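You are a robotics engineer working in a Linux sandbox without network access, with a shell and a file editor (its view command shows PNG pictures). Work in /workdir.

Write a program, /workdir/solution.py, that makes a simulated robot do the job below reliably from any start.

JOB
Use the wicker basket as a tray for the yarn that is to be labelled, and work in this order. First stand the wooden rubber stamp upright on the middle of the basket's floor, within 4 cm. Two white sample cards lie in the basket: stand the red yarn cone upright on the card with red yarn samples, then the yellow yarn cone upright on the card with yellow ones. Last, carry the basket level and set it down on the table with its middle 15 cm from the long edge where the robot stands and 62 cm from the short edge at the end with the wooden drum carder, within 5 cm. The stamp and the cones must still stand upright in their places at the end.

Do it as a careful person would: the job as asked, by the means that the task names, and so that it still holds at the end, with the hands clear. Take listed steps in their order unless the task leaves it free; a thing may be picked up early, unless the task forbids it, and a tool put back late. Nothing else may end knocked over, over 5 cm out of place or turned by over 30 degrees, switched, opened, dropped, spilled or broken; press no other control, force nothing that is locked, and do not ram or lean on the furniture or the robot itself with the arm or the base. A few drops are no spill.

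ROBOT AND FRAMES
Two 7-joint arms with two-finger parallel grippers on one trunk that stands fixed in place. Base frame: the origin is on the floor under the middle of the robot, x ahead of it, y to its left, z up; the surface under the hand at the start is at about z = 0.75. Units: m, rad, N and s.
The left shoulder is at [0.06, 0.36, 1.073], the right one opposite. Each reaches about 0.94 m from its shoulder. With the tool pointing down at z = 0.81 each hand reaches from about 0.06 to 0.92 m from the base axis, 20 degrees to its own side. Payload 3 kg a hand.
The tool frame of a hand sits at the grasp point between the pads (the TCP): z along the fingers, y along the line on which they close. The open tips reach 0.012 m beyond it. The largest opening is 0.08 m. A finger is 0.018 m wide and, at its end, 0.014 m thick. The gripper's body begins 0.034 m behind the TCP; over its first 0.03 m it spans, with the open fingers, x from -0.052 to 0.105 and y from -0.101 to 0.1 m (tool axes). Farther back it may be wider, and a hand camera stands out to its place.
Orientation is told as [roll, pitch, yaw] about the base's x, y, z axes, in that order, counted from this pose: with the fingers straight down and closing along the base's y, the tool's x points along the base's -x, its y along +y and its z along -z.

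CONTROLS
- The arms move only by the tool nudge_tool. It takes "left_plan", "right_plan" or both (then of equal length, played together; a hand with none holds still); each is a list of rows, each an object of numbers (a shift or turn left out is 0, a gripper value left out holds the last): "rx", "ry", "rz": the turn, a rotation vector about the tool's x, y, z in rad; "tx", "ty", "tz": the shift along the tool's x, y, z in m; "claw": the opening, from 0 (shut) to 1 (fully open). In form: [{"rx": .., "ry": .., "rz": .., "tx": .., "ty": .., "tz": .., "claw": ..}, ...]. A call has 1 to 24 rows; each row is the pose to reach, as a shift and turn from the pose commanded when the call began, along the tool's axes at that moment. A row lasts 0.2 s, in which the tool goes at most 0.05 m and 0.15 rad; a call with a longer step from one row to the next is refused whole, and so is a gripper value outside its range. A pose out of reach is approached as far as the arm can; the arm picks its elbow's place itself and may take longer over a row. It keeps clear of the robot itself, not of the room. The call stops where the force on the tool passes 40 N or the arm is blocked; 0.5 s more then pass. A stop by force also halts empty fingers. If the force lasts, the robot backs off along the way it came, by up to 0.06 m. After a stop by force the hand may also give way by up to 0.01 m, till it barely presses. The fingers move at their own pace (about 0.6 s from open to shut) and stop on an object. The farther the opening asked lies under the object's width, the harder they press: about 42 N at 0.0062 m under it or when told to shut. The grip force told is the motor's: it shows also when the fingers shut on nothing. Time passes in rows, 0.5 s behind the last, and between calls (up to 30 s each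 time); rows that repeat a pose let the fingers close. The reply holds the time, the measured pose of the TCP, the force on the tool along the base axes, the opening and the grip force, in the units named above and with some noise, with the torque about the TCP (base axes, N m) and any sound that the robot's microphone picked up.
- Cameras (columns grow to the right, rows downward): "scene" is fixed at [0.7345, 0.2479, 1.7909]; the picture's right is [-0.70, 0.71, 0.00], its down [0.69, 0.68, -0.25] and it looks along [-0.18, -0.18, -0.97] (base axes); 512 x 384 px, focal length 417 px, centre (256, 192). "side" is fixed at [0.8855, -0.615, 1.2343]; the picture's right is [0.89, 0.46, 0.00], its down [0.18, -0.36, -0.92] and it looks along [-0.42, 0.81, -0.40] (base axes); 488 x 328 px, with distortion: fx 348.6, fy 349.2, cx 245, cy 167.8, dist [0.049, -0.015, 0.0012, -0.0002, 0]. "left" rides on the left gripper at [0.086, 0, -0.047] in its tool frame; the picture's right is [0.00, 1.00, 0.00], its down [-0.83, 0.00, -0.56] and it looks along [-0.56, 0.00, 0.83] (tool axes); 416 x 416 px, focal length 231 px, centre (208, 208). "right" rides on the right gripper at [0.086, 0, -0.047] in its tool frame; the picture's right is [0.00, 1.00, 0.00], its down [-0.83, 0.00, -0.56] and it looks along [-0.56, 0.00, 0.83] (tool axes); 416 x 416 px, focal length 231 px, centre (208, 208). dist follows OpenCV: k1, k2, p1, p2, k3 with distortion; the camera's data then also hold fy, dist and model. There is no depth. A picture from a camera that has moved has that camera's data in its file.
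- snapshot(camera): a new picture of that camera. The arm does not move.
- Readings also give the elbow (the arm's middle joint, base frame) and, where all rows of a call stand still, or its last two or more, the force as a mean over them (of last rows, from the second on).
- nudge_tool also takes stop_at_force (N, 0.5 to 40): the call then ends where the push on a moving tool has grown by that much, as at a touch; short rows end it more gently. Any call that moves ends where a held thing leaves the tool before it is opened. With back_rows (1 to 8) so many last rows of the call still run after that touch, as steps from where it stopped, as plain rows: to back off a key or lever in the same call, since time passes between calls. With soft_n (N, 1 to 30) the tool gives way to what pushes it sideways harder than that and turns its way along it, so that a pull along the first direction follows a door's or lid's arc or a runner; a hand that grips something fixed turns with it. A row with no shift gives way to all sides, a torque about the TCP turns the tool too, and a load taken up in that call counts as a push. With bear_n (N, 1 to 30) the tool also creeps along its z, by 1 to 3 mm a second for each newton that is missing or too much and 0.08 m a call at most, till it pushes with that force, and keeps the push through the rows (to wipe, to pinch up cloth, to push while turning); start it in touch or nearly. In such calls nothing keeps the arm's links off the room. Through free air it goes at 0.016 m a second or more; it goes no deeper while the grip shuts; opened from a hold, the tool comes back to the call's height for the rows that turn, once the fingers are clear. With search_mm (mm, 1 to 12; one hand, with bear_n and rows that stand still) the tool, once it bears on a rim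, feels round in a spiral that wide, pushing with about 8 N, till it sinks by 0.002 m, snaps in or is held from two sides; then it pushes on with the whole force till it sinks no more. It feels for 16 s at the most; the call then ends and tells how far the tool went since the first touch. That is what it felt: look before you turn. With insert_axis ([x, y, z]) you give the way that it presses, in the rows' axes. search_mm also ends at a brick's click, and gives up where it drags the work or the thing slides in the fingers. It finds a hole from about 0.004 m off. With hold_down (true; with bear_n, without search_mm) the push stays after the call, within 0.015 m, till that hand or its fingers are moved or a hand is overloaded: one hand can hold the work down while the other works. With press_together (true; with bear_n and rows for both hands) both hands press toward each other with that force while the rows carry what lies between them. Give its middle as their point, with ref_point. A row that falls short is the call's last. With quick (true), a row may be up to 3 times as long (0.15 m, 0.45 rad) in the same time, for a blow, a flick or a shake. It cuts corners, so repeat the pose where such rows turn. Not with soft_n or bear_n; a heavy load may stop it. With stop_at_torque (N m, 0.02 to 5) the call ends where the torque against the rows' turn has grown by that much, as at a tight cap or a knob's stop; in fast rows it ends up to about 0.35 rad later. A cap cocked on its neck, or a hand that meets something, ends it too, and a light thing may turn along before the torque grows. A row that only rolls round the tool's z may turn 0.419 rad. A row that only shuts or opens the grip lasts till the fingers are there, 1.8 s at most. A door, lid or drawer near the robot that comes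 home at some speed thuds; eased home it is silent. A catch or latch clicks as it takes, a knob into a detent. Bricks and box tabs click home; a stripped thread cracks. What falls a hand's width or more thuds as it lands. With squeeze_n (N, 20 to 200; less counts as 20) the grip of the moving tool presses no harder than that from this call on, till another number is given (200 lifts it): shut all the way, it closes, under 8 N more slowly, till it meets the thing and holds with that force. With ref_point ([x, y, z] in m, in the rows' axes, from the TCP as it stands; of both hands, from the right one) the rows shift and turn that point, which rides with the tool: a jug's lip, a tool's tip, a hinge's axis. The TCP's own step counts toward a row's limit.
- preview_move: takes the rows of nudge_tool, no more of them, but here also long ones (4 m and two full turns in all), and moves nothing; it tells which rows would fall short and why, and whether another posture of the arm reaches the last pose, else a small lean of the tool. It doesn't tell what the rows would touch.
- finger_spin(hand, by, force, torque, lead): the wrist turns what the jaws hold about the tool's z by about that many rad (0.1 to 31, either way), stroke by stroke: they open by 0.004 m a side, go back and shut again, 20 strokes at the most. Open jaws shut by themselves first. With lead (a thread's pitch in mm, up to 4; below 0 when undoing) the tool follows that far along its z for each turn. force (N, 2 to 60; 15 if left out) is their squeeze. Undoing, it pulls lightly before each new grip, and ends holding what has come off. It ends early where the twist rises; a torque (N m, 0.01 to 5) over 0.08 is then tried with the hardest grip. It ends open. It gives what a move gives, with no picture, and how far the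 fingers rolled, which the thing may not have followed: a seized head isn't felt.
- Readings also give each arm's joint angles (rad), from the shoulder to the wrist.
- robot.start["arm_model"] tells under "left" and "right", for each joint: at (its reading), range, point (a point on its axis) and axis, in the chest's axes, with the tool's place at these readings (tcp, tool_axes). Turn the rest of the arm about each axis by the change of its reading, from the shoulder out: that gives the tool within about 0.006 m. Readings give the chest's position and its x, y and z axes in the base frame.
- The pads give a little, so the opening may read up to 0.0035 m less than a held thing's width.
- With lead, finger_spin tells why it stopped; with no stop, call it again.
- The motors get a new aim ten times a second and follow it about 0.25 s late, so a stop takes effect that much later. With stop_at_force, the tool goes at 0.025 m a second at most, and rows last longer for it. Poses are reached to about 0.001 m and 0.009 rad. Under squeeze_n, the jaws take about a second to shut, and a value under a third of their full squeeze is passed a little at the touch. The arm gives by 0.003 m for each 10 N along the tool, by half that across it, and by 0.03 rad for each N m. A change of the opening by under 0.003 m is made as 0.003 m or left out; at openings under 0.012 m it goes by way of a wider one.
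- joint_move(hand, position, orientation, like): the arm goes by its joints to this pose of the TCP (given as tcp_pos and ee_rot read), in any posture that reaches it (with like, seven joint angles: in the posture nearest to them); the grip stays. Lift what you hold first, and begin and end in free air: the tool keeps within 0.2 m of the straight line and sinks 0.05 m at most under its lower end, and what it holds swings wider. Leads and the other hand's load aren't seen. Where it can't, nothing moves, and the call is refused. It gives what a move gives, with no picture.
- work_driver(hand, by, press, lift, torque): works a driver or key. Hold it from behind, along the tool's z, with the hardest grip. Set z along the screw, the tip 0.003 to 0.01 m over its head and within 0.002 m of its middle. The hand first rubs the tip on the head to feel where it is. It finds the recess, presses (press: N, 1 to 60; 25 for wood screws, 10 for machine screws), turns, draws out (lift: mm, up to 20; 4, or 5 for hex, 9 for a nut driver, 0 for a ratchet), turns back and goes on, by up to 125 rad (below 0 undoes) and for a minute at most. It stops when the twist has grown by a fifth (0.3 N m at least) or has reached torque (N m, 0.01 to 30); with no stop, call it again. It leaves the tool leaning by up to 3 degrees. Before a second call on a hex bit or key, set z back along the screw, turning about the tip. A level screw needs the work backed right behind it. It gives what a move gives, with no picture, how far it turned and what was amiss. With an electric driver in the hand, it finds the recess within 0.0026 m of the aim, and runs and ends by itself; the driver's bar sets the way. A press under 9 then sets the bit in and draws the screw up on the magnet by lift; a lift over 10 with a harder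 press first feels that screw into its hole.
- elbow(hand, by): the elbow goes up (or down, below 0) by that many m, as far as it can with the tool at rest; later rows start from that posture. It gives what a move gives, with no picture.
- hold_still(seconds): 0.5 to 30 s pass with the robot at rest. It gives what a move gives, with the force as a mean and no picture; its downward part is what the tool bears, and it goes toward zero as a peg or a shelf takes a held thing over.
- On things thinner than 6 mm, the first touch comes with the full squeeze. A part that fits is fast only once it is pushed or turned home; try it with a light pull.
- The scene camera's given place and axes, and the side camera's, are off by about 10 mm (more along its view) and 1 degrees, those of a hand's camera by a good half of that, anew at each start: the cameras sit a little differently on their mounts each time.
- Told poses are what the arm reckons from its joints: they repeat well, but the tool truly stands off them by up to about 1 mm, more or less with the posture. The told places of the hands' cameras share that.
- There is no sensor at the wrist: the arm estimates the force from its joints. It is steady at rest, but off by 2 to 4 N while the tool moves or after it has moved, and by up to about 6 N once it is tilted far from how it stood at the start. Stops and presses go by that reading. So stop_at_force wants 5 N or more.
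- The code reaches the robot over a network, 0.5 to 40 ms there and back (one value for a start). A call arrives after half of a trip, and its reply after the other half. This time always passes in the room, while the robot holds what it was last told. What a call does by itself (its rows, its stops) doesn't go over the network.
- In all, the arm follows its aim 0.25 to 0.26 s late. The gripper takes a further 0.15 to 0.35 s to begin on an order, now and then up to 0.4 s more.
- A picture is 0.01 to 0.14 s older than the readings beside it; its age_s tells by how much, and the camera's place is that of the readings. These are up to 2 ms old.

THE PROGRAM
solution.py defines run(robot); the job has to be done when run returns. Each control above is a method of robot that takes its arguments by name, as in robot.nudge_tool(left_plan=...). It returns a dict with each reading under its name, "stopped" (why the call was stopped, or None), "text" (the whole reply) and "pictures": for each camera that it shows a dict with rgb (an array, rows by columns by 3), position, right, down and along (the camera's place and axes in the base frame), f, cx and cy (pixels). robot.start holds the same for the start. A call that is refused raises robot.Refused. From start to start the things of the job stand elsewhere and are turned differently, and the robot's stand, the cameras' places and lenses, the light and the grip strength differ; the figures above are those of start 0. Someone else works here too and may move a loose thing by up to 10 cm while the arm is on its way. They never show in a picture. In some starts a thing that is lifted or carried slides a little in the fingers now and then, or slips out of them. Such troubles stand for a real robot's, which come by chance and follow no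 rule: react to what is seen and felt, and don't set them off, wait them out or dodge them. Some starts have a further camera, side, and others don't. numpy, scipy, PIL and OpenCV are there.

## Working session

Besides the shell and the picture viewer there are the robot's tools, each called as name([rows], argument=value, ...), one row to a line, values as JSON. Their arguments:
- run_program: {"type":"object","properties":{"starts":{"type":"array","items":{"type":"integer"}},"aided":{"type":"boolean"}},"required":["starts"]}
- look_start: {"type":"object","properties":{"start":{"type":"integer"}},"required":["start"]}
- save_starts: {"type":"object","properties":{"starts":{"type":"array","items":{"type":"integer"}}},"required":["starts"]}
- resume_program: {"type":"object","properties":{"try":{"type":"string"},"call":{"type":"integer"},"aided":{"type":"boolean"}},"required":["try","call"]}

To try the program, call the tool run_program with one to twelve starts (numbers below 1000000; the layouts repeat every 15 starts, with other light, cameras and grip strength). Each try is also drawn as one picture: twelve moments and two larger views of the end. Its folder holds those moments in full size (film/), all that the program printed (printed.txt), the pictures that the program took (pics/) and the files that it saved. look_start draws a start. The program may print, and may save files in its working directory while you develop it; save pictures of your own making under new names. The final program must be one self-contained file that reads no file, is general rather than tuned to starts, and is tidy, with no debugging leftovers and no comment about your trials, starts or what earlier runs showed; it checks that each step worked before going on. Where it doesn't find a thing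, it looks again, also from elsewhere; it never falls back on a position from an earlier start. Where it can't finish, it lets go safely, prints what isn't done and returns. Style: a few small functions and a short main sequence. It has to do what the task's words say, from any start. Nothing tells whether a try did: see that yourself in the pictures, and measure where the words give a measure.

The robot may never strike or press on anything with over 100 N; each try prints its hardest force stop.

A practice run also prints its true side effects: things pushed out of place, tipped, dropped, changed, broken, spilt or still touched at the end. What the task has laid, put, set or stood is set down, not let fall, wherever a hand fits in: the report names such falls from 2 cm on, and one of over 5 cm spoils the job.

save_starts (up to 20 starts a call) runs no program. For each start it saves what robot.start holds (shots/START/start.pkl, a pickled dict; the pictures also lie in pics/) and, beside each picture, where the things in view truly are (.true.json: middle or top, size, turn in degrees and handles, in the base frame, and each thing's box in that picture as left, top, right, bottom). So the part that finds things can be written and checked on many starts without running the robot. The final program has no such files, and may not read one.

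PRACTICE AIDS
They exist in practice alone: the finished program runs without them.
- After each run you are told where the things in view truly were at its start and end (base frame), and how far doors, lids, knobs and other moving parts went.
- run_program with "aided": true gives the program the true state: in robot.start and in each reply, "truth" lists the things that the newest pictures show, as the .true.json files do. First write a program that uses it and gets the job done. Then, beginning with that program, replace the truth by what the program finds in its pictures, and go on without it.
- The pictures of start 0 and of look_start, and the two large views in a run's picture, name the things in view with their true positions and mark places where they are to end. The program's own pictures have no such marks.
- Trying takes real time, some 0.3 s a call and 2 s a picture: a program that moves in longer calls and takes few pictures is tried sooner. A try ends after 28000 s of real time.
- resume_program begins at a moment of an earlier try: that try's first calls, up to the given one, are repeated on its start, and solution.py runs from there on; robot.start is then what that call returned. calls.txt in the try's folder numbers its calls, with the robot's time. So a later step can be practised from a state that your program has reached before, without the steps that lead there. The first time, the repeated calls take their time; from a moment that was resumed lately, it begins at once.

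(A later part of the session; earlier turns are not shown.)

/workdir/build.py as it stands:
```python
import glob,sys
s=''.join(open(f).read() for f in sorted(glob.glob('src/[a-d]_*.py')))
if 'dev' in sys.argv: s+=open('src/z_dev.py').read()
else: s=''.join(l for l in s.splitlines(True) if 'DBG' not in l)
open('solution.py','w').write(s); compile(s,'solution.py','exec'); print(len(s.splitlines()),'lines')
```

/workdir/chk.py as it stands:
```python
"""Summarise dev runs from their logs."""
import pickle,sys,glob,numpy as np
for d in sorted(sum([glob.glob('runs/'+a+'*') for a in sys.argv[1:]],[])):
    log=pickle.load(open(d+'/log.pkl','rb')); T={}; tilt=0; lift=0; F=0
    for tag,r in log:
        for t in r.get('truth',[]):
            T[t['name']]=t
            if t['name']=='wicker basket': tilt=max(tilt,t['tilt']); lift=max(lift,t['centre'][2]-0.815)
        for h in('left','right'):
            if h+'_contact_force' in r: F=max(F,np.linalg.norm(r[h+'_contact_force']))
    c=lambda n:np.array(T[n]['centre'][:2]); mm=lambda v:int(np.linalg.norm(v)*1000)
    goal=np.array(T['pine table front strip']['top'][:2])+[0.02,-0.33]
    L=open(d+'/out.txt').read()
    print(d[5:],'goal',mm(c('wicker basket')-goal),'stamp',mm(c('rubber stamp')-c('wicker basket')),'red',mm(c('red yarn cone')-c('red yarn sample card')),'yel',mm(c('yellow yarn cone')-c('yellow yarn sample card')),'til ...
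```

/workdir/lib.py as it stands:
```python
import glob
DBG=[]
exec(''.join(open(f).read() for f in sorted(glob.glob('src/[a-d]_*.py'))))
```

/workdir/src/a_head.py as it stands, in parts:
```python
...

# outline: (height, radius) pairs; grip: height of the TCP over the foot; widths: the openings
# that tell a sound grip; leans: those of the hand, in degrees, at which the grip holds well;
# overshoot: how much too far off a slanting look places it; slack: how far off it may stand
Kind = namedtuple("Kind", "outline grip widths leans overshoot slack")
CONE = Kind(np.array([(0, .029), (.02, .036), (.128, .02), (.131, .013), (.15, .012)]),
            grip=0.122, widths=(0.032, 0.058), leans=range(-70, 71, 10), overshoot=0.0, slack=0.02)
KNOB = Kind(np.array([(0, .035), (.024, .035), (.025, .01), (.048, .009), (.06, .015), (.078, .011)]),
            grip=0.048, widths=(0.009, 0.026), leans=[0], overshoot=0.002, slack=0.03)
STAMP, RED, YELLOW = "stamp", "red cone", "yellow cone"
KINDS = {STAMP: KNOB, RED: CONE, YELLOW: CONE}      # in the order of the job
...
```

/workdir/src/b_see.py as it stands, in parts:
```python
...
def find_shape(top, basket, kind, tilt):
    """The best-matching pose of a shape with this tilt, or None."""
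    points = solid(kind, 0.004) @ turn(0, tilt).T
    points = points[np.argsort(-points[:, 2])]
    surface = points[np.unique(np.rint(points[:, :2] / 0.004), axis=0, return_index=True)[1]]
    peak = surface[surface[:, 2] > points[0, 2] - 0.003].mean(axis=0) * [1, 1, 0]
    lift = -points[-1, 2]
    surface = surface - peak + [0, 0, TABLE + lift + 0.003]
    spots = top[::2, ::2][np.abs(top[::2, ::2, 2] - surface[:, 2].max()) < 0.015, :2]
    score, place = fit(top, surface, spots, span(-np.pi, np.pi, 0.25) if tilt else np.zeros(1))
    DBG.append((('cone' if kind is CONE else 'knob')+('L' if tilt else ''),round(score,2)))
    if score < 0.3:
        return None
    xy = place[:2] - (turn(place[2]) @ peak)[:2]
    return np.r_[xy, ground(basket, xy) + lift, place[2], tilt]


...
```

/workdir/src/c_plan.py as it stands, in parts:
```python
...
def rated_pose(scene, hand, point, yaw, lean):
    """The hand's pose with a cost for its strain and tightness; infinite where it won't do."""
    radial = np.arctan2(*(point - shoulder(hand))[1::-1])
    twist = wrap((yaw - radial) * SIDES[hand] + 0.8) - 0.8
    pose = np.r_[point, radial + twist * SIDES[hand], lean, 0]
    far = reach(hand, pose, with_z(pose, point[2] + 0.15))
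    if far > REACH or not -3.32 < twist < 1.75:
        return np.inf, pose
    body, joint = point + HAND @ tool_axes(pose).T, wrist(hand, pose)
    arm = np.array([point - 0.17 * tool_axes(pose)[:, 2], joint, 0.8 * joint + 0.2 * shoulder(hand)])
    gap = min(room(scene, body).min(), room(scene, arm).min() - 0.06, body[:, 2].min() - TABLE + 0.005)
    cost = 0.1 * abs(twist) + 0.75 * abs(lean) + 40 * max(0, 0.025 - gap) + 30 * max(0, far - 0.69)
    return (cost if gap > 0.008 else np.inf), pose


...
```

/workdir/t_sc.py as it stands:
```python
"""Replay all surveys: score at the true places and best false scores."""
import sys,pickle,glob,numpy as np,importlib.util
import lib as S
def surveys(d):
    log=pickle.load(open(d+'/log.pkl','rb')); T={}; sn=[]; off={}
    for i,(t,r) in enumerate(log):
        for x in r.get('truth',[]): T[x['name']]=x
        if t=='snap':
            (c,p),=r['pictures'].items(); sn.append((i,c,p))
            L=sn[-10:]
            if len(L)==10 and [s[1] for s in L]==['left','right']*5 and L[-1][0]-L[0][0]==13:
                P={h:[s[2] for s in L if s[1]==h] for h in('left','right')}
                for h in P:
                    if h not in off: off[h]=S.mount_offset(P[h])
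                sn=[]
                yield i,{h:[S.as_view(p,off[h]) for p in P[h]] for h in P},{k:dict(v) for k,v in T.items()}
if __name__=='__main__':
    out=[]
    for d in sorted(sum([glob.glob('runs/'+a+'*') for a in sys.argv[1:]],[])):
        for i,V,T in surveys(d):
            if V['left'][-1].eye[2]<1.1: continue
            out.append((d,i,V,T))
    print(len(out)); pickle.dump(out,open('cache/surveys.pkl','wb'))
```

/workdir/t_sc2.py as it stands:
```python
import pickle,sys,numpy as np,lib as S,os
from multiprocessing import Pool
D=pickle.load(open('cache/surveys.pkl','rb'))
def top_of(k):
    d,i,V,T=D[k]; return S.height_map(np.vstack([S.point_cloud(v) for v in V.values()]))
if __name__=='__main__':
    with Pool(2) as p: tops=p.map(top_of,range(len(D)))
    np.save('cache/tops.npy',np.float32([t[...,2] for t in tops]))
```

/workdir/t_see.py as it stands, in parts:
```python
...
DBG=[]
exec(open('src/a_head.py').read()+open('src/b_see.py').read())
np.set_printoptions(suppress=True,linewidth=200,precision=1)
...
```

```bash
cd /workdir && python3 - <<'E'
import re
def sub(f,a,b):
    s=open(f).read(); assert s.count(a)==1,(f,a,s.count(a)); open(f,'w').write(s.replace(a,b))
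sub('src/a_head.py','''# outline: (height, radius) pairs; grip: height of the TCP over the foot; widths: the openings
# that tell a sound grip; leans: those of the hand, in degrees, at which the grip holds well;
# overshoot: how much too far off a slanting look places it; slack: how far off it may stand
Kind = namedtuple("Kind", "outline grip widths leans overshoot slack")
CONE = Kind(np.array([(0, .029), (.02, .036), (.128, .02), (.131, .013), (.15, .012)]),
            grip=0.122, widths=(0.032, 0.058), leans=range(-70, 71, 10), overshoot=0.0, slack=0.02)
KNOB = Kind(np.array([(0, .035), (.024, .035), (.025, .01), (.048, .009), (.06, .015), (.078, .011)]),
            grip=0.048, widths=(0.009, 0.026), leans=[0], overshoot=0.002, slack=0.03)
''','''Kind = namedtuple("Kind", [
    "outline",      # (height, radius) pairs
    "least",        # the lowest score that counts as a match with the height map
    "overshoot",    # how much too far off a slanting look places it
    "grip",         # height of the TCP over its foot
    "widths",       # the openings that tell a sound grip
    "leans",        # those of the hand, in degrees, at which the grip holds well
    "slack"])       # how far from its place it may stand
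CONE = Kind(np.array([(0, .029), (.02, .036), (.128, .02), (.131, .013), (.15, .012)]),
            least=0.18, overshoot=0, grip=0.122, widths=(0.032, 0.058), leans=range(-70, 71, 10), slack=0.02)
KNOB = Kind(np.array([(0, .035), (.024, .035), (.025, .01), (.048, .009), (.06, .015), (.078, .011)]),
            least=0.3, overshoot=0.002, grip=0.048, widths=(0.009, 0.026), leans=[0], slack=0.03)
''')
sub('src/b_see.py','if score < 0.3:','if score < kind.least:')
sub('src/c_plan.py','''    cost = 0.1 * abs(twist) + 0.75 * abs(lean) + 40 * max(0, 0.025 - gap) + 30 * max(0, far - 0.69)
''','''    stretched, cramped = max(0, far - 0.69), max(0, 0.55 - far) * max(0, lean - 0.7)
    cost = 0.1 * abs(twist) + 0.75 * abs(lean) + 40 * max(0, 0.025 - gap) + 30 * stretched + 20 * cramped
''')
E
python3 build.py dev
```

```text
746 lines
```

run_program(starts=[200,201,202,203,204,205,206,207,208,209,210,211], aided=true)

```text
start 200: the program ran to its end; ended at 190 s after 177 calls; force stops 0; side effects: none; picture: runs/032_start200/film.png
truly, at the start (base frame, m): rubber stamp middle [0.71, -0.282, 0.789], turned 106.0 degrees; wicker basket middle [0.693, 0.109, 0.815], turned 100.0 degrees; red yarn cone middle [0.742, -0.167, 0.825], turned -83.0 degrees; red yarn sample card middle [0.676, 0.203, 0.759], turned 10.0 degrees; yellow yarn cone middle [0.618, -0.194, 0.825], turned 84.0 degrees; yellow yarn sample card middle [0.71, 0.015, 0.759], turned 10.0 degrees; pine table front strip top [0.67, 0.05, 0.75], turned -90.0 degrees
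truly, at the end (base frame, m): rubber stamp middle [0.669, -0.28, 0.797], turned 56.0 degrees; wicker basket middle [0.674, -0.279, 0.815], turned 90.0 degrees; red yarn cone middle [0.676, -0.184, 0.833], turned -83.0 degrees; red yarn sample card middle [0.675, -0.183, 0.759], turned 0.0 degrees; yellow yarn cone middle [0.673, -0.373, 0.833], turned 74.0 degrees; yellow yarn sample card middle [0.675, -0.372, 0.759], turned -1.0 degrees; pine table front strip top [0.67, 0.05, 0.75], turned -90.0 degrees
truly, parts that move: warp beam turns from 0 (shut) to -14 (open) degrees: -0 at the start, -0 to -0 on the way, -0 at the end; warp beam wing nut turns from 0 (shut) to 180 (open) degrees: 0 at the start, 0 to 0 on the way, 0 at the end; row counter count key slides from 0 (shut) to 2 (open) mm: -0 at the start, -0 to -0 on the way, -0 at the end; row counter reset key slides from 0 (shut) to 2 (open) mm: -0 at the start, -0 to -0 on the way, -0 at the end
Done: the loaded basket stands in its place. | slips 0 | moves 3 carries 1

start 201: the program ran to its end; ended at 198 s after 179 calls; force stops 0; side effects: none; picture: runs/032_start201/film.png
truly, at the start (base frame, m): rubber stamp middle [0.647, -0.157, 0.789], turned 147.0 degrees; wicker basket middle [0.602, 0.307, 0.815], turned 87.0 degrees; red yarn cone middle [0.735, -0.011, 0.825], turned -157.0 degrees; red yarn sample card middle [0.606, 0.402, 0.759], turned -3.0 degrees; yellow yarn cone middle [0.616, -0.036, 0.825], turned -135.0 degrees; yellow yarn sample card middle [0.598, 0.212, 0.759], turned -3.0 degrees; pine table front strip top [0.62, 0.15, 0.75], turned -90.0 degrees; wide shed stick middle [0.795, -0.235, 0.754], turned -90.0 degrees; sanding block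 middle [0.89, -0.17, 0.765], turned -86.0 degrees; waxing sponge middle [0.89, -0.32, 0.764]
truly, at the end (base frame, m): rubber stamp middle [0.638, -0.173, 0.797], turned 140.0 degrees; wicker basket middle [0.637, -0.175, 0.815], turned 90.0 degrees; red yarn cone middle [0.639, -0.072, 0.833], turned -174.0 degrees; red yarn sample card middle [0.637, -0.076, 0.759], turned 1.0 degrees; yellow yarn cone middle [0.637, -0.265, 0.833], turned -132.0 degrees; yellow yarn sample card middle [0.638, -0.268, 0.759], turned 0.0 degrees; pine table front strip top [0.62, 0.15, 0.75], turned -90.0 degrees; wide shed stick middle [0.795, -0.235, 0.754], turned -90.0 degrees; sanding block middle [0.89, -0.17, 0.765], turned -86.0 degrees
truly, parts that move: warp beam turns from 0 (shut) to -14 (open) degrees: -0 at the start, -0 to -0 on the way, -0 at the end; warp beam wing nut turns from 0 (shut) to 180 (open) degrees: 0 at the start, 0 to 0 on the way, 0 at the end; row counter reset key slides from 0 (shut) to 2 (open) mm: -0 at the start, -0 to -0 on the way, -0 at the end; row counter count key slides from 0 (shut) to 2 (open) mm: -0 at the start, -0 to -0 on the way, -0 at the end
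Done: the loaded basket stands in its place. | slips 0 | moves 3 carries 1

start 202: the program ran to its end; ended at 236 s after 213 calls; force stops 0; side effects: none; picture: runs/032_start202/film.png
truly, at the start (base frame, m): rubber stamp middle [0.711, -0.134, 0.789], turned 134.0 degrees; wicker basket middle [0.636, 0.3, 0.815], turned -94.0 degrees; red yarn cone middle [0.734, -0.033, 0.825], turned -115.0 degrees; red yarn sample card middle [0.629, 0.205, 0.759], turned 176.0 degrees; yellow yarn cone middle [0.598, -0.006, 0.825], turned 41.0 degrees; yellow yarn sample card middle [0.643, 0.395, 0.759], turned 176.0 degrees; pine table front strip top [0.62, 0.1, 0.75], turned -90.0 degrees; wide shed stick middle [0.795, -0.285, 0.754], turned -90.0 degrees
truly, at the end (base frame, m): rubber stamp middle [0.649, -0.221, 0.797], turned 149.0 degrees; wicker basket middle [0.648, -0.221, 0.815], turned -90.0 degrees; red yarn cone middle [0.647, -0.314, 0.833], turned -111.0 degrees; red yarn sample card middle [0.648, -0.317, 0.759], turned -180.0 degrees; yellow yarn cone middle [0.652, -0.126, 0.833], turned 48.0 degrees; yellow yarn sample card middle [0.648, -0.126, 0.759], turned 180.0 degrees; pine table front strip top [0.62, 0.1, 0.75], turned -90.0 degrees; wide shed stick middle [0.795, -0.285, 0.754], turned -90.0 degrees
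truly, parts that move: warp beam turns from 0 (shut) to -14 (open) degrees: -0 at the start, -0 to -0 on the way, -0 at the end; warp beam wing nut turns from 0 (shut) to 180 (open) degrees: 0 at the start, 0 to 0 on the way, 0 at the end; row counter count key slides from 0 (shut) to 2 (open) mm: -0 at the start, -0 to -0 on the way, -0 at the end; row counter reset key slides from 0 (shut) to 2 (open) mm: -0 at the start, -0 to -0 on the way, -0 at the end
Done: the loaded basket stands in its place. | slips 0 | moves 4 carries 1

start 203: the program ran to its end; ended at 239 s after 239 calls; force stops 0; side effects: none; picture: runs/032_start203/film.png
truly, at the start (base frame, m): rubber stamp middle [0.587, -0.171, 0.789], turned -159.0 degrees; wicker basket middle [0.628, 0.457, 0.815], turned -88.0 degrees; red yarn cone middle [0.706, -0.055, 0.825], turned 13.0 degrees; red yarn sample card middle [0.631, 0.362, 0.759], turned -178.0 degrees; yellow yarn cone middle [0.551, -0.07, 0.825], turned -49.0 degrees; yellow yarn sample card middle [0.625, 0.552, 0.759], turned -178.0 degrees; pine table front strip top [0.62, 0.1, 0.75], turned -90.0 degrees
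truly, at the end (base frame, m): rubber stamp middle [0.646, -0.229, 0.797], turned -174.0 degrees; wicker basket middle [0.644, -0.227, 0.815], turned -90.0 degrees; red yarn cone middle [0.645, -0.322, 0.833], turned 11.0 degrees; red yarn sample card middle [0.643, -0.322, 0.759], turned 180.0 degrees; yellow yarn cone middle [0.647, -0.136, 0.833], turned -50.0 degrees; yellow yarn sample card middle [0.644, -0.131, 0.759], turned -179.0 degrees; pine table front strip top [0.62, 0.1, 0.75], turned -90.0 degrees; wide shed stick middle [0.795, -0.285, 0.754], turned -90.0 degrees
truly, parts that move: warp beam turns from 0 (shut) to -14 (open) degrees: -0 at the start, -0 to -0 on the way, -0 at the end; warp beam wing nut turns from 0 (shut) to 180 (open) degrees: 0 at the start, 0 to 0 on the way, 0 at the end; row counter count key slides from 0 (shut) to 2 (open) mm: -0 at the start, -0 to -0 on the way, -0 at the end; row counter reset key slides from 0 (shut) to 2 (open) mm: -0 at the start, -0 to -0 on the way, -0 at the end
Done: the loaded basket stands in its place. | slips 0 | moves 3 carries 1

start 204: the program ran to its end; ended at 326 s after 280 calls; force stops 0; side effects: none; picture: runs/032_start204/film.png
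truly, at the start (base frame, m): rubber stamp middle [0.629, -0.253, 0.789], turned -34.0 degrees; wicker basket middle [0.69, 0.2, 0.815], turned -90.0 degrees; red yarn cone middle [0.776, -0.092, 0.825], turned 28.0 degrees; red yarn sample card middle [0.69, 0.105, 0.759], turned 180.0 degrees; yellow yarn cone middle [0.586, -0.09, 0.825], turned 83.0 degrees; yellow yarn sample card middle [0.69, 0.295, 0.759], turned 180.0 degrees; pine table front strip top [0.67, 0.05, 0.75], turned -90.0 degrees
truly, at the end (base frame, m): rubber stamp middle [0.693, -0.288, 0.797], turned -32.0 degrees; wicker basket middle [0.692, -0.286, 0.815], turned -90.0 degrees; red yarn cone middle [0.692, -0.384, 0.833], turned 28.0 degrees; red yarn sample card middle [0.691, -0.382, 0.759], turned -180.0 degrees; yellow yarn cone middle [0.696, -0.197, 0.833], turned 72.0 degrees; yellow yarn sample card middle [0.693, -0.192, 0.759], turned 179.0 degrees; pine table front strip top [0.67, 0.05, 0.75], turned -90.0 degrees
truly, parts that move: warp beam turns from 0 (shut) to -14 (open) degrees: -0 at the start, -0 to -0 on the way, -0 at the end; warp beam wing nut turns from 0 (shut) to 180 (open) degrees: 0 at the start, 0 to 0 on the way, 0 at the end; row counter reset key slides from 0 (shut) to 2 (open) mm: -0 at the start, -0 to -0 on the way, -0 at the end; row counter count key slides from 0 (shut) to 2 (open) mm: -0 at the start, -0 to -0 on the way, -0 at the end
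Done: the loaded basket stands in its place. | slips 2 | moves 6 carries 1

start 205: the program ran to its end; ended at 248 s after 228 calls; force stops 0; side effects: none; picture: runs/032_start205/film.png
truly, at the start (base frame, m): rubber stamp middle [0.724, -0.265, 0.789], turned 103.0 degrees; wicker basket middle [0.771, 0.302, 0.815], turned 95.0 degrees; red yarn cone middle [0.767, -0.046, 0.825], turned -49.0 degrees; red yarn sample card middle [0.763, 0.397, 0.759], turned 5.0 degrees; yellow yarn cone middle [0.635, -0.15, 0.825], turned 20.0 degrees; yellow yarn sample card middle [0.779, 0.207, 0.759], turned 5.0 degrees; pine table front strip top [0.72, 0.1, 0.75], turned -90.0 degrees
truly, at the end (base frame, m): rubber stamp middle [0.743, -0.243, 0.797], turned 132.0 degrees; wicker basket middle [0.743, -0.239, 0.815], turned 91.0 degrees; red yarn cone middle [0.739, -0.141, 0.833], turned -3.0 degrees; red yarn sample card middle [0.741, -0.14, 0.759], turned 2.0 degrees; yellow yarn cone middle [0.75, -0.335, 0.833], turned 16.0 degrees; yellow yarn sample card middle [0.745, -0.33, 0.759], turned 1.0 degrees; pine table front strip top [0.72, 0.1, 0.75], turned -90.0 degrees
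truly, parts that move: warp beam turns from 0 (shut) to -14 (open) degrees: -0 at the start, -0 to -0 on the way, -0 at the end; warp beam wing nut turns from 0 (shut) to 180 (open) degrees: 0 at the start, 0 to 0 on the way, 0 at the end; row counter count key slides from 0 (shut) to 2 (open) mm: -0 at the start, -0 to -0 on the way, -0 at the end; row counter reset key slides from 0 (shut) to 2 (open) mm: -0 at the start, -0 to -0 on the way, -0 at the end
Done: the loaded basket stands in its place. | slips 0 | moves 4 carries 1

start 206: the program ran to its end; ended at 230 s after 213 calls; force stops 0; side effects: none; picture: runs/032_start206/film.png
truly, at the start (base frame, m): rubber stamp middle [0.61, -0.332, 0.789], turned 87.0 degrees; wicker basket middle [0.679, 0.304, 0.815], turned 91.0 degrees; red yarn cone middle [0.735, -0.102, 0.825], turned -73.0 degrees; red yarn sample card middle [0.678, 0.399, 0.759], turned 1.0 degrees; yellow yarn cone middle [0.581, -0.19, 0.825], turned -155.0 degrees; yellow yarn sample card middle [0.68, 0.209, 0.759], turned 1.0 degrees; pine table front strip top [0.67, 0.05, 0.75], turned -90.0 degrees; warp beam middle [0.933, 0.112, 0.764], turned to -0.0 degrees (shut 0.0, open -14.0)
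truly, at the end (base frame, m): rubber stamp middle [0.676, -0.266, 0.797], turned 85.0 degrees; wicker basket middle [0.676, -0.267, 0.815], turned 90.0 degrees; red yarn cone middle [0.675, -0.17, 0.833], turned -24.0 degrees; red yarn sample card middle [0.675, -0.17, 0.759], turned 0.0 degrees; yellow yarn cone middle [0.681, -0.36, 0.833], turned -155.0 degrees; yellow yarn sample card middle [0.676, -0.36, 0.759], turned 0.0 degrees; pine table front strip top [0.67, 0.05, 0.75], turned -90.0 degrees
truly, parts that move: warp beam turns from 0 (shut) to -14 (open) degrees: -0 at the start, -0 to -0 on the way, -0 at the end; warp beam wing nut turns from 0 (shut) to 180 (open) degrees: 0 at the start, 0 to 0 on the way, 0 at the end; row counter count key slides from 0 (shut) to 2 (open) mm: -0 at the start, -0 to -0 on the way, -0 at the end; row counter reset key slides from 0 (shut) to 2 (open) mm: -0 at the start, -0 to -0 on the way, -0 at the end
Done: the loaded basket stands in its place. | slips 0 | moves 4 carries 1

start 207: the program ran to its end; ended at 241 s after 213 calls; force stops 0; side effects: none; picture: runs/032_start207/film.png
truly, at the start (base frame, m): rubber stamp middle [0.727, -0.18, 0.789], turned -4.0 degrees; wicker basket middle [0.656, 0.383, 0.815], turned 96.0 degrees; red yarn cone middle [0.759, 0.062, 0.825], turned -74.0 degrees; red yarn sample card middle [0.645, 0.477, 0.759], turned 6.0 degrees; yellow yarn cone middle [0.645, -0.012, 0.825], turned 31.0 degrees; yellow yarn sample card middle [0.667, 0.289, 0.759], turned 6.0 degrees; pine table front strip top [0.67, 0.1, 0.75], turned -90.0 degrees
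truly, at the end (base frame, m): rubber stamp middle [0.69, -0.227, 0.797], turned -11.0 degrees; wicker basket middle [0.688, -0.226, 0.815], turned 90.0 degrees; red yarn cone middle [0.688, -0.133, 0.833], turned -100.0 degrees; red yarn sample card middle [0.687, -0.13, 0.759], turned 0.0 degrees; yellow yarn cone middle [0.693, -0.315, 0.833], turned 25.0 degrees; yellow yarn sample card middle [0.689, -0.32, 0.759], turned 1.0 degrees; pine table front strip top [0.67, 0.1, 0.75], turned -90.0 degrees; wide shed stick middle [0.845, -0.285, 0.754], turned -90.0 degrees
truly, parts that move: row counter reset key slides from 0 (shut) to 2 (open) mm: -0 at the start, -0 to -0 on the way, -0 at the end; row counter count key slides from 0 (shut) to 2 (open) mm: -0 at the start, -0 to -0 on the way, -0 at the end; warp beam wing nut turns from 0 (shut) to 180 (open) degrees: 0 at the start, 0 to 0 on the way, 0 at the end; warp beam turns from 0 (shut) to -14 (open) degrees: -0 at the start, -0 to -0 on the way, -0 at the end
Done: the loaded basket stands in its place. | slips 0 | moves 4 carries 1

start 208: the program ran to its end; ended at 278 s after 257 calls; force stops 0; side effects: none; picture: runs/032_start208/film.png
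truly, at the start (base frame, m): rubber stamp middle [0.601, -0.248, 0.789], turned 46.0 degrees; wicker basket middle [0.62, 0.251, 0.815], turned 98.0 degrees; red yarn cone middle [0.667, -0.076, 0.825], turned -68.0 degrees; red yarn sample card middle [0.607, 0.345, 0.759], turned 8.0 degrees; yellow yarn cone middle [0.552, -0.059, 0.825], turned -50.0 degrees; yellow yarn sample card middle [0.633, 0.157, 0.759], turned 8.0 degrees; pine table front strip top [0.62, 0.05, 0.75], turned -90.0 degrees; warp beam middle [0.883, 0.112, 0.764], turned to -0.0 degrees (shut 0.0, open -14.0)
truly, at the end (base frame, m): rubber stamp middle [0.641, -0.294, 0.797], turned 39.0 degrees; wicker basket middle [0.641, -0.292, 0.815], turned 89.0 degrees; red yarn cone middle [0.646, -0.204, 0.833], turned -78.0 degrees; red yarn sample card middle [0.644, -0.199, 0.759], turned -2.0 degrees; yellow yarn cone middle [0.638, -0.387, 0.833], turned -59.0 degrees; yellow yarn sample card middle [0.64, -0.386, 0.759], turned -1.0 degrees; pine table front strip top [0.62, 0.05, 0.75], turned -90.0 degrees; wide shed stick middle [0.795, -0.335, 0.754], turned -90.0 degrees
truly, parts that move: warp beam turns from 0 (shut) to -14 (open) degrees: -0 at the start, -0 to -0 on the way, -0 at the end; warp beam wing nut turns from 0 (shut) to 180 (open) degrees: 0 at the start, 0 to 0 on the way, 0 at the end; row counter reset key slides from 0 (shut) to 2 (open) mm: -0 at the start, -0 to -0 on the way, -0 at the end; row counter count key slides from 0 (shut) to 2 (open) mm: -0 at the start, -0 to -0 on the way, -0 at the end
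Done: the loaded basket stands in its place. | slips 0 | moves 4 carries 2

start 209: the program ran to its end; ended at 307 s after 275 calls; force stops 0; side effects: none; picture: runs/032_start209/film.png
truly, at the start (base frame, m): rubber stamp middle [0.689, -0.245, 0.789], turned -142.0 degrees; wicker basket middle [0.686, 0.289, 0.815], turned -94.0 degrees; red yarn cone middle [0.733, 0.0, 0.825], turned -22.0 degrees; red yarn sample card middle [0.68, 0.194, 0.759], turned 176.0 degrees; yellow yarn cone middle [0.623, -0.15, 0.825], turned -74.0 degrees; yellow yarn sample card middle [0.692, 0.384, 0.759], turned 176.0 degrees; pine table front strip top [0.67, 0.1, 0.75], turned -90.0 degrees
truly, at the end (base frame, m): rubber stamp middle [0.692, -0.232, 0.797], turned -176.0 degrees; wicker basket middle [0.691, -0.234, 0.815], turned -90.0 degrees; red yarn cone middle [0.692, -0.325, 0.833], turned -38.0 degrees; red yarn sample card middle [0.691, -0.33, 0.759], turned -180.0 degrees; yellow yarn cone middle [0.696, -0.139, 0.833], turned -71.0 degrees; yellow yarn sample card middle [0.691, -0.139, 0.759], turned 179.0 degrees; pine table front strip top [0.67, 0.1, 0.75], turned -90.0 degrees; wide shed stick middle [0.845, -0.285, 0.754], turned -90.0 degrees
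truly, parts that move: warp beam turns from 0 (shut) to -14 (open) degrees: -0 at the start, -0 to -0 on the way, -0 at the end; warp beam wing nut turns from 0 (shut) to 180 (open) degrees: 0 at the start, 0 to 0 on the way, 0 at the end; row counter count key slides from 0 (shut) to 2 (open) mm: -0 at the start, -0 to -0 on the way, -0 at the end; row counter reset key slides from 0 (shut) to 2 (open) mm: -0 at the start, -0 to -0 on the way, -0 at the end
Done: the loaded basket stands in its place. | slips 0 | moves 6 carries 1

start 210: the program ran to its end; ended at 342 s after 315 calls; force stops 0; side effects: none; picture: runs/032_start210/film.png
truly, at the start (base frame, m): rubber stamp middle [0.732, -0.18, 0.789], turned 39.0 degrees; wicker basket middle [0.69, 0.3, 0.815], turned -90.0 degrees; red yarn cone middle [0.762, -0.071, 0.825], turned -86.0 degrees; red yarn sample card middle [0.69, 0.205, 0.759], turned 180.0 degrees; yellow yarn cone middle [0.606, -0.095, 0.825], turned 97.0 degrees; yellow yarn sample card middle [0.69, 0.395, 0.759], turned 180.0 degrees; pine table front strip top [0.67, 0.15, 0.75], turned -90.0 degrees
truly, at the end (base frame, m): rubber stamp middle [0.686, -0.167, 0.797], turned 14.0 degrees; wicker basket middle [0.688, -0.167, 0.815], turned -90.0 degrees; red yarn cone middle [0.688, -0.261, 0.833], turned -94.0 degrees; red yarn sample card middle [0.687, -0.261, 0.759], turned 180.0 degrees; yellow yarn cone middle [0.693, -0.071, 0.833], turned 96.0 degrees; yellow yarn sample card middle [0.688, -0.071, 0.759], turned 180.0 degrees; pine table front strip top [0.67, 0.15, 0.75], turned -90.0 degrees; wide shed stick middle [0.845, -0.235, 0.754], turned -90.0 degrees
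truly, parts that move: warp beam turns from 0 (shut) to -14 (open) degrees: -0 at the start, -0 to -0 on the way, -0 at the end; warp beam wing nut turns from 0 (shut) to 180 (open) degrees: 0 at the start, 0 to 0 on the way, 0 at the end; row counter count key slides from 0 (shut) to 2 (open) mm: -0 at the start, -0 to -0 on the way, -0 at the end; row counter reset key slides from 0 (shut) to 2 (open) mm: -0 at the start, -0 to -0 on the way, -0 at the end
Done: the loaded basket stands in its place. | slips 3 | moves 7 carries 1

start 211: the program ran to its end; ended at 238 s after 214 calls; force stops 0; side effects: none; picture: runs/032_start211/film.png
truly, at the start (base frame, m): rubber stamp middle [0.642, -0.22, 0.789], turned -152.0 degrees; wicker basket middle [0.64, 0.3, 0.815], turned -90.0 degrees; red yarn cone middle [0.726, -0.009, 0.825], turned -116.0 degrees; red yarn sample card middle [0.64, 0.205, 0.759], turned 180.0 degrees; yellow yarn cone middle [0.549, -0.102, 0.825], turned 70.0 degrees; yellow yarn sample card middle [0.64, 0.395, 0.759], turned 180.0 degrees; pine table front strip top [0.62, 0.15, 0.75], turned -90.0 degrees
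truly, at the end (base frame, m): rubber stamp middle [0.64, -0.168, 0.797], turned -103.0 degrees; wicker basket middle [0.641, -0.171, 0.815], turned -91.0 degrees; red yarn cone middle [0.644, -0.265, 0.833], turned -117.0 degrees; red yarn sample card middle [0.641, -0.265, 0.759], turned 179.0 degrees; yellow yarn cone middle [0.644, -0.081, 0.833], turned 68.0 degrees; yellow yarn sample card middle [0.642, -0.076, 0.759], turned 179.0 degrees; pine table front strip top [0.62, 0.15, 0.75], turned -90.0 degrees; wide shed stick middle [0.795, -0.235, 0.754], turned -90.0 degrees; sanding block middle [0.89, -0.17, 0.765], turned -86.0 degrees
truly, parts that move: warp beam turns from 0 (shut) to -14 (open) degrees: -0 at the start, -0 to -0 on the way, -0 at the end; warp beam wing nut turns from 0 (shut) to 180 (open) degrees: 0 at the start, 0 to 0 on the way, 0 at the end; row counter reset key slides from 0 (shut) to 2 (open) mm: -0 at the start, -0 to -0 on the way, -0 at the end; row counter count key slides from 0 (shut) to 2 (open) mm: -0 at the start, -0 to -0 on the way, -0 at the end
Done: the loaded basket stands in its place. | slips 0 | moves 4 carries 1
```

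```bash
cd /workdir && python3 chk.py 032_; for s in 208 209 210 204; do echo == $s; grep -E ">> (plan_move|pick_up|move_thing|take_b|carry_basket)|left the tool" runs/032_start$s/out.txt | cut -c1-200; done
```

```text
032_start200 goal 16 stamp 5 red 1 yel 2 tilts [0, 0, 0] btilt 2 lift 0.028 F 6 slips 0 nopick 0 Done: the loaded basket stands in its place.
032_start201 goal 5 stamp 2 red 4 yel 3 tilts [0, 0, 0] btilt 0 lift 0.031 F 10 slips 0 nopick 0 Done: the loaded basket stands in its place.
032_start202 goal 12 stamp 1 red 3 yel 4 tilts [0, 0, 0] btilt 0 lift 0.031 F 9 slips 0 nopick 0 Done: the loaded basket stands in its place.
032_start203 goal 5 stamp 2 red 2 yel 5 tilts [0, 0, 0] btilt 0 lift 0.031 F 8 slips 0 nopick 0 Done: the loaded basket stands in its place.
032_start204 goal 6 stamp 2 red 2 yel 5 tilts [0, 0, 0] btilt 1 lift 0.031 F 10 slips 2 nopick 0 Done: the loaded basket stands in its place.
032_start205 goal 9 stamp 4 red 2 yel 7 tilts [0, 0, 0] btilt 2 lift 0.027 F 10 slips 0 nopick 0 Done: the loaded basket stands in its place.
032_start206 goal 19 stamp 1 red 0 yel 5 tilts [0, 0, 0] btilt 0 lift 0.032 F 8 slips 0 nopick 0 Done: the loaded basket stands in its place.
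032_start207 goal 4 stamp 2 red 3 yel 6 tilts [0, 0, 0] btilt 0 lift 0.031 F 7 slips 0 nopick 0 Done: the loaded basket stands in its place.
032_start208 goal 12 stamp 2 red 5 yel 2 tilts [0, 0, 0] btilt 4 lift 0.030 F 11 slips 0 nopick 0 Done: the loaded basket stands in its place.
032_start209 goal 4 stamp 2 red 5 yel 5 tilts [0, 0, 0] btilt 1 lift 0.032 F 9 slips 0 nopick 1 Done: the loaded basket stands in its place.
032_start210 goal 13 stamp 1 red 0 yel 5 tilts [0, 0, 0] btilt 0 lift 0.032 F 9 slips 3 nopick 0 Done: the loaded basket stands in its place.
032_start211 goal 9 stamp 3 red 3 yel 5 tilts [0, 0, 0] btilt 0 lift 0.031 F 7 slips 0 nopick 0 Done: the loaded basket stands in its place.
== 208
>> plan_move [] ('right', array([ 0.604, -0.255,  0.798,  0.312,  0.   ,  0.   ]), array([ 0.55 , -0.225,  0.798,  0.312,  0.   ,  0.   ]))  cpu 1.0
>> pick_up ['right'] [ 0.604 -0.25   0.75   0.     0.   ] ('knob', (0.75)) cpu 1.7
>> move_thing ['stamp'] False  cpu 2.8
>> plan_move [] ('left', array([ 0.549, -0.234,  0.798, -0.567,  0.   ,  0.   ]), array([ 0.615,  0.251,  0.806, -0.567,  0.   ,  0.   ]))  cpu 0.1
>> pick_up ['left'] [ 0.545 -0.223  0.75   0.     0.   ] ('knob', (0.81)) cpu 1.4
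>> move_thing ['stamp'] True  cpu 1.7
>> plan_move [] ('left', array([ 0.667, -0.079,  0.872, -0.74 ,  0.   ,  0.   ]), array([ 0.604,  0.343,  0.88 , -0.74 ,  0.   ,  0.   ]))  cpu 0.8
>> pick_up ['left'] [ 0.664 -0.073  0.75   0.     0.   ] ('cone', (0.6)) cpu 1.0
>> move_thing ['red cone'] True  cpu 2.0
>> plan_move [] ('left', array([ 0.551, -0.063,  0.872, -0.739,  0.   ,  0.   ]), array([ 0.628,  0.158,  0.88 , -0.739,  0.   ,  0.   ]))  cpu 1.0
>> pick_up ['left'] [ 0.548 -0.057  0.75   0.     0.   ] ('cone', (0.61)) cpu 1.1
>> move_thing ['yellow cone'] True  cpu 2.3
>> take_basket [] [0.619 0.249 0.16 ] ('basket', (0.69)) cpu 2.1
>> carry_basket [] None  cpu 2.2
>> take_basket [] [0.64  0.117 0.018] ('basket', (0.75)) cpu 2.3
>> carry_basket [] None  cpu 2.3
== 209
>> plan_move [] ('right', array([ 0.694, -0.254,  0.798, -0.247,  0.   ,  0.   ]), array([ 0.606, -0.025,  0.798, -0.596,  0.   ,  0.   ]))  cpu 1.2
>> pick_up ['right'] [ 0.689 -0.247  0.75   0.     0.   ] ('knob', (0.81)) cpu 1.5
>> move_thing ['stamp'] False  cpu 2.9
>> plan_move [] ('left', array([ 0.609, -0.022,  0.798, -0.591,  0.   ,  0.   ]), array([ 0.687,  0.289,  0.806, -0.765,  0.   ,  0.   ]))  cpu 0.1
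>> pick_up ['left'] [ 0.605 -0.024  0.75   0.     0.   ] ('knob', (0.62)) cpu 1.4
>> move_thing ['stamp'] True  cpu 1.6
>> plan_move [] ('right', array([ 0.729, -0.36 ,  0.798,  0.971,  0.   ,  0.   ]), array([ 0.606, -0.025,  0.798,  0.971,  0.   ,  0.   ]))  cpu 0.6
>> pick_up ['right'] None ('knob', 0.0) cpu 1.0
>> move_thing ['stamp'] False  cpu 1.6
>> plan_move [] ('left', array([ 0.69 ,  0.286,  0.806, -0.77 ,  0.   ,  0.   ]), array([ 0.687,  0.29 ,  0.806, -0.77 ,  0.   ,  0.   ]))  cpu 0.0
>> pick_up ['left'] [0.688 0.288 0.758 0.    0.   ] ('knob', (0.74)) cpu 1.5
>> move_thing ['stamp'] True  cpu 1.6
>> plan_move [] ('left', array([ 0.734,  0.   ,  0.872, -0.599,  0.   ,  0.   ]), array([ 0.682,  0.197,  0.88 , -0.948,  0.   ,  0.   ]))  cpu 0.7
>> pick_up ['left'] [ 0.735 -0.001  0.75   0.     0.   ] ('cone', (0.56)) cpu 1.0
>> move_thing ['red cone'] True  cpu 1.8
>> plan_move [] ('left', array([ 0.624, -0.153,  0.872, -0.946,  0.   ,  0.   ]), array([ 0.696,  0.383,  0.88 , -0.946,  0.   ,  0.   ]))  cpu 0.6
>> pick_up ['left'] [ 0.622 -0.15   0.75   0.     0.   ] ('cone', (0.62)) cpu 1.2
>> move_thing ['yellow cone'] True  cpu 2.1
>> take_basket [] [ 0.688  0.289 -0.057] ('basket', (0.77)) cpu 2.2
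>> carry_basket [] None  cpu 2.3
== 210
>> plan_move [] ('right', array([ 0.736, -0.179,  0.798,  1.029,  0.   ,  0.   ]), array([0.602, 0.025, 0.798, 0.855, 0.   , 0.   ]))  cpu 1.1
>> pick_up ['right'] [ 0.731 -0.175  0.75   0.     0.   ] ('knob', (0.73)) cpu 1.1
>> move_thing ['stamp'] False  cpu 2.4
>> plan_move [] ('left', array([0.604, 0.026, 0.798, 0.856, 0.   , 0.   ]), array([0.69 , 0.302, 0.806, 0.681, 0.   , 0.   ]))  cpu 0.1
>> pick_up ['left'] [0.603 0.028 0.75  0.    0.   ] ('knob', (0.71)) cpu 1.4
>> move_thing ['stamp'] True  cpu 1.7
>> plan_move [] ('left', array([ 0.766, -0.068,  0.872, -0.882,  0.349,  0.   ]), array([ 0.692,  0.21 ,  0.88 , -0.882,  0.349,  0.   ]))  cpu 0.9
>> pick_up ['left'] [ 0.762 -0.068  0.75   0.     0.   ] ('cone', (0.54)) cpu 1.2
   #105 127.0 rows 16  [('l', [0.752, -0.0263, 0.9307], [0.9, 1.4, -0.5], 0.0)] stopped in row 4 (left hand): the held thing left the tool; the commanded pose is now the measured one 
>> move_thing ['red cone'] False  cpu 2.3
>> plan_move [] ('left', array([ 0.766, -0.069,  0.872, -0.88 ,  0.349,  0.   ]), array([ 0.693,  0.209,  0.88 , -0.88 ,  0.349,  0.   ]))  cpu 0.9
>> pick_up ['left'] [ 0.765 -0.069  0.75   0.     0.   ] ('cone', (0.56)) cpu 1.3
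   #139 164.2 rows 16  [('l', [0.7107, 0.1416, 1.035], [-0.1, 1.0, 0.0], 0.0008)] stopped in row 11 (left hand): the held thing left the tool; the commanded pose is now the measured one thud
>> move_thing ['red cone'] False  cpu 2.3
>> plan_move [] ('left', array([ 0.714,  0.097,  0.872, -1.588,  0.   ,  0.   ]), array([ 0.692,  0.21 ,  0.88 , -1.588,  0.   ,  0.   ]))  cpu 0.7
>> pick_up ['left'] [0.715 0.097 0.75  0.    0.   ] ('cone', (0.51)) cpu 0.9
   #173 199.7 rows 11  [('l', [0.715, 0.0971, 1.0077], [1.0, 0.1, -1.5], 0.0)] stopped in row 4 (left hand): the held thing left the tool; the commanded pose is now the measured one 
>> move_thing ['red cone'] False  cpu 1.7
>> plan_move [] ('left', array([ 0.713,  0.09 ,  0.872, -1.584,  0.   ,  0.   ]), array([ 0.692,  0.21 ,  0.88 , -1.584,  0.   ,  0.   ]))  cpu 0.7
>> pick_up ['left'] [0.717 0.092 0.75  0.    0.   ] ('cone', (0.6)) cpu 1.4
>> move_thing ['red cone'] True  cpu 2.3
>> plan_move [] ('left', array([ 0.607, -0.094,  0.872, -0.892,  0.   ,  0.   ]), array([ 0.694,  0.401,  0.88 , -0.892,  0.   ,  0.   ]))  cpu 0.7
>> pick_up ['left'] [ 0.605 -0.091  0.75   0.     0.   ] ('cone', (0.55)) cpu 1.0
>> move_thing ['yellow cone'] True  cpu 2.0
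>> take_basket [] [0.69  0.306 0.001] ('basket', (0.65)) cpu 2.1
>> carry_basket [] None  cpu 2.1
== 204
>> plan_move [] ('right', array([ 0.631, -0.26 ,  0.798,  1.052,  0.   ,  0.   ]), array([ 0.606, -0.2  ,  0.798,  1.052,  0.   ,  0.   ]))  cpu 1.0
>> pick_up ['right'] [ 0.628 -0.255  0.75   0.     0.   ] ('knob', (0.54)) cpu 1.6
>> move_thing ['stamp'] False  cpu 2.7
>> plan_move [] ('left', array([ 0.61 , -0.205,  0.798, -0.691,  0.   ,  0.   ]), array([ 0.689,  0.201,  0.806, -0.691,  0.   ,  0.   ]))  cpu 0.1
>> pick_up ['left'] [ 0.6  -0.2   0.75  0.    0.  ] ('knob', (0.78)) cpu 1.6
>> move_thing ['stamp'] True  cpu 2.0
>> plan_move [] ('right', array([ 0.781, -0.094,  0.872,  0.525,  0.175,  0.   ]), array([0.692, 0.104, 0.88 , 0.525, 0.175, 0.   ]))  cpu 0.9
>> pick_up ['right'] [ 0.777 -0.091  0.75   0.     0.   ] ('cone', (0.48)) cpu 1.2
>> move_thing ['red cone'] True  cpu 2.2
>> plan_move [] ('left', array([ 0.588, -0.092,  0.872, -0.877,  0.   ,  0.   ]), array([ 0.69 ,  0.298,  0.88 , -0.877,  0.   ,  0.   ]))  cpu 0.8
>> pick_up ['left'] [ 0.582 -0.088  0.75   0.     0.   ] ('cone', (0.61)) cpu 1.0
   #140 176.8 rows 19  [('l', [0.6351, -0.0556, 1.0284], [0.8, -0.8, -1.3], 0.0)] stopped in row 6 (left hand): the held thing left the tool; the commanded pose is now the measured one 
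>> move_thing ['yellow cone'] False  cpu 2.0
>> plan_move [] ('left', array([ 0.637, -0.058,  0.872, -0.87 ,  0.   ,  0.   ]), array([ 0.69 ,  0.294,  0.88 , -0.87 ,  0.   ,  0.   ]))  cpu 0.7
>> pick_up ['left'] [ 0.631 -0.056  0.75   0.     0.   ] ('cone', (0.61)) cpu 1.4
   #174 214.5 rows 18  [('l', [0.6316, -0.0552, 1.029], [1.2, 1.3, 0.3], 0.0)] stopped in row 4 (left hand): the held thing left the tool; the commanded pose is now the measured one 
>> move_thing ['yellow cone'] False  cpu 2.3
>> plan_move [] ('left', array([ 0.644, -0.056,  0.872, -0.872,  0.   ,  0.   ]), array([ 0.69 ,  0.295,  0.88 , -0.872,  0.   ,  0.   ]))  cpu 0.7
>> pick_up ['left'] [ 0.636 -0.054  0.75   0.     0.   ] ('cone', (0.59)) cpu 1.0
>> move_thing ['yellow cone'] True  cpu 2.0
>> take_basket [] [0.692 0.199 0.011] ('basket', (0.81)) cpu 2.3
>> carry_basket [] None  cpu 2.4
```

```bash
cd /workdir && grep -n ">> survey" runs/032_start209/out.txt | cut -c1-450; cp cache/surveys.pkl cache/surveys_a.pkl; python3 t_sc.py 018_ 026_ 028_ 029_ 030_ 031_ 032_ && python3 t_sc2.py && python3 t_sc3.py
```

```text
5:>> survey [] (array([ 0.688,  0.289, -0.072]), {'stamp': array([ 0.694, -0.254,  0.75 ,  0.   ,  0.   ]), 'red cone': array([0.734, 0.001, 0.75 , 0.   , 0.   ]), 'yellow cone': array([ 0.623, -0.153,  0.75 ,  0.   ,  0.   ])}) ('basket', (0.84)) ('cone', (0.63)) ('cone', (0.57)) ('knob', (0.71)) ('hue', (0.33), (0.67)) cpu 2.9
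21:>> survey [] (array([ 0.687,  0.289, -0.067]), {'stamp': array([ 0.609, -0.022,  0.75 ,  0.   ,  0.   ]), 'red cone': array([0.736, 0.001, 0.75 , 0.   , 0.   ]), 'yellow cone': array([ 0.623, -0.153,  0.75 ,  0.   ,  0.   ])}) ('basket', (0.73)) ('cone', (0.58)) ('cone', (0.58)) ('knob', (0.67)) ('hue', (0.32), (0.67)) cpu 2.4
36:>> survey [] (array([ 0.688,  0.288, -0.076]), {'stamp': array([ 0.729, -0.36 ,  0.75 ,  0.   ,  0.   ]), 'red cone': array([0.734, 0.001, 0.75 , 0.   , 0.   ]), 'yellow cone': array([ 0.625, -0.153,  0.75 ,  0.   ,  0.   ])}) ('basket', (0.87)) ('cone', (0.61)) ('cone', (0.58)) ('knob', (0.36)) ('hue', (0.33), (0.69)) cpu 1.9
42:>> survey [] (array([ 0.687,  0.29 , -0.071]), {'stamp': array([0.69 , 0.286, 0.758, 0.   , 0.   ]), 'red cone': array([ 0.736, -0.   ,  0.75 ,  0.   ,  0.   ]), 'yellow cone': array([ 0.623, -0.153,  0.75 ,  0.   ,  0.   ])}) ('basket', (0.77)) ('cone', (0.58)) ('cone', (0.6)) ('knob', (0.47)) ('hue', (0.32), (0.7)) cpu 2.1
57:>> survey [] (array([ 0.688,  0.289, -0.075]), {'stamp': array([0.69 , 0.287, 0.758, 0.   , 0.   ]), 'red cone': array([0.734, 0.   , 0.75 , 0.   , 0.   ]), 'yellow cone': array([ 0.625, -0.154,  0.75 ,  0.   ,  0.   ])}) ('basket', (0.75)) ('cone', (0.59)) ('cone', (0.56)) ('knob', (0.7)) ('hue', (0.32), (0.68)) cpu 2.2
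72:>> survey [] (array([ 0.688,  0.289, -0.074]), {'stamp': array([0.69 , 0.288, 0.758, 0.   , 0.   ]), 'red cone': array([0.684, 0.197, 0.758, 0.   , 0.   ]), 'yellow cone': array([ 0.624, -0.153,  0.75 ,  0.   ,  0.   ])}) ('basket', (0.81)) ('cone', (0.64)) ('cone', (0.51)) ('knob', (0.7)) ('hue', (0.32), (0.56)) cpu 2.3
88:>> survey [] (array([ 0.688,  0.29 , -0.072]), {'stamp': array([0.689, 0.289, 0.758, 0.   , 0.   ]), 'red cone': array([0.683, 0.199, 0.758, 0.   , 0.   ]), 'yellow cone': array([0.699, 0.384, 0.758, 0.   , 0.   ])}) ('basket', (0.83)) ('cone', (0.51)) ('cone', (0.5)) ('knob', (0.67)) ('hue', (0.33), (0.58)) cpu 2.5
113:>> survey [] (array([ 0.69 , -0.236, -0.02 ]), {'stamp': array([ 0.691, -0.233,  0.758,  0.   ,  0.   ]), 'red cone': array([ 0.69 , -0.325,  0.758,  0.   ,  0.   ]), 'yellow cone': array([ 0.696, -0.14 ,  0.758,  0.   ,  0.   ])}) ('basket', (0.88)) ('cone', (0.52)) ('cone', (0.4)) ('knob', (0.53)) ('hue', (0.33), (0.62)) cpu 2.1
215
L_as_knob    19 [0.23 0.28 0.32 0.4  0.5  0.66 0.71] low [107  24 103] high [117 127 125]
L_as_up      19 [-0.29 -0.28 -0.2   0.    0.    0.35  0.4 ] low [127 108 103] high [24 23 25]
basket       215 [0.3  0.52 0.71 0.8  0.85 0.9  0.96] low [150 149  89] high [189 187 185]
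f_L          215 [-0.38 -0.17 -0.03  0.01  0.03  0.05  0.16] low [ 20 141 177] high [208 171  70]
f_cone       215 [-0.47 -0.39 -0.17 -0.08  0.    0.06  0.14] low [181 178  38] high [ 70 132 161]
f_knob       215 [-0.34 -0.05  0.04  0.08  0.13  0.24  0.44] low [196  20 184] high [125 194 101]
red          215 [0.   0.35 0.45 0.48 0.53 0.58 0.65] low [126 129 128] high [194 192   1]
red_as_L     215 [-0.16 -0.1  -0.03 -0.01  0.01  0.03  0.08] low [ 68 191  80] high [197 126 205]
red_as_knob  215 [-0.22 -0.08  0.    0.05  0.11  0.24  0.31] low [96 62 72] high [129  94 205]
rub          212 [0.29 0.41 0.59 0.68 0.74 0.79 0.83] low [115 161  97] high [139 118 119]
rubL         3 [0.16 0.16 0.17 0.18 0.22 0.26 0.27] low [24 23 25] high [24 23 25]
rub_as_L     212 [-0.22 -0.09 -0.03  0.    0.04  0.12  0.16] low [ 98  97 160] high [ 51 192 133]
yel          199 [0.   0.4  0.52 0.58 0.61 0.65 0.68] low [ 24  89 153] high [ 40 113 211]
yelL         16 [0.18 0.19 0.28 0.6  0.76 0.84 0.85] low [107 109 105] high [106 127 125]
yel_as_L     199 [-0.12 -0.08 -0.03 -0.01  0.01  0.03  0.07] low [184 157   2] high [171  69  54]
yel_as_knob  199 [-0.22 -0.09  0.    0.05  0.11  0.19  0.25] low [141  68  78] high [ 24   6 133]
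```

```bash
cd /workdir && cat > t_sc4.py <<'E'
import pickle,sys,numpy as np,cv2
from lib import *
D=pickle.load(open('cache/surveys.pkl','rb')); Z=np.load('cache/tops.npy'); rows=[]
for k in map(int,sys.argv[1:]):
    d,i,V,T=D[k]; z=Z[k]; print(k,d,i)
    im=cv2.applyColorMap(np.uint8(np.clip(np.nan_to_num(z-0.73)/0.19*255,0,255)),cv2.COLORMAP_JET); im[np.isnan(z)]=0
    im=im[50:210,90:500][::-1,::-1]; im=cv2.resize(im,None,fx=2,fy=2,interpolation=cv2.INTER_NEAREST)
    rows.append(np.hstack([im]+[cv2.resize(V[h][-1].rgb[...,::-1],(320,320)) for h in V]))
cv2.imwrite('v/a.png',np.vstack(rows))
E
python3 t_sc4.py 194 101 150 161
```

```text
194 runs/032_start209 90
101 runs/026_start114 241
150 runs/032_start203 33
161 runs/032_start204 125
```

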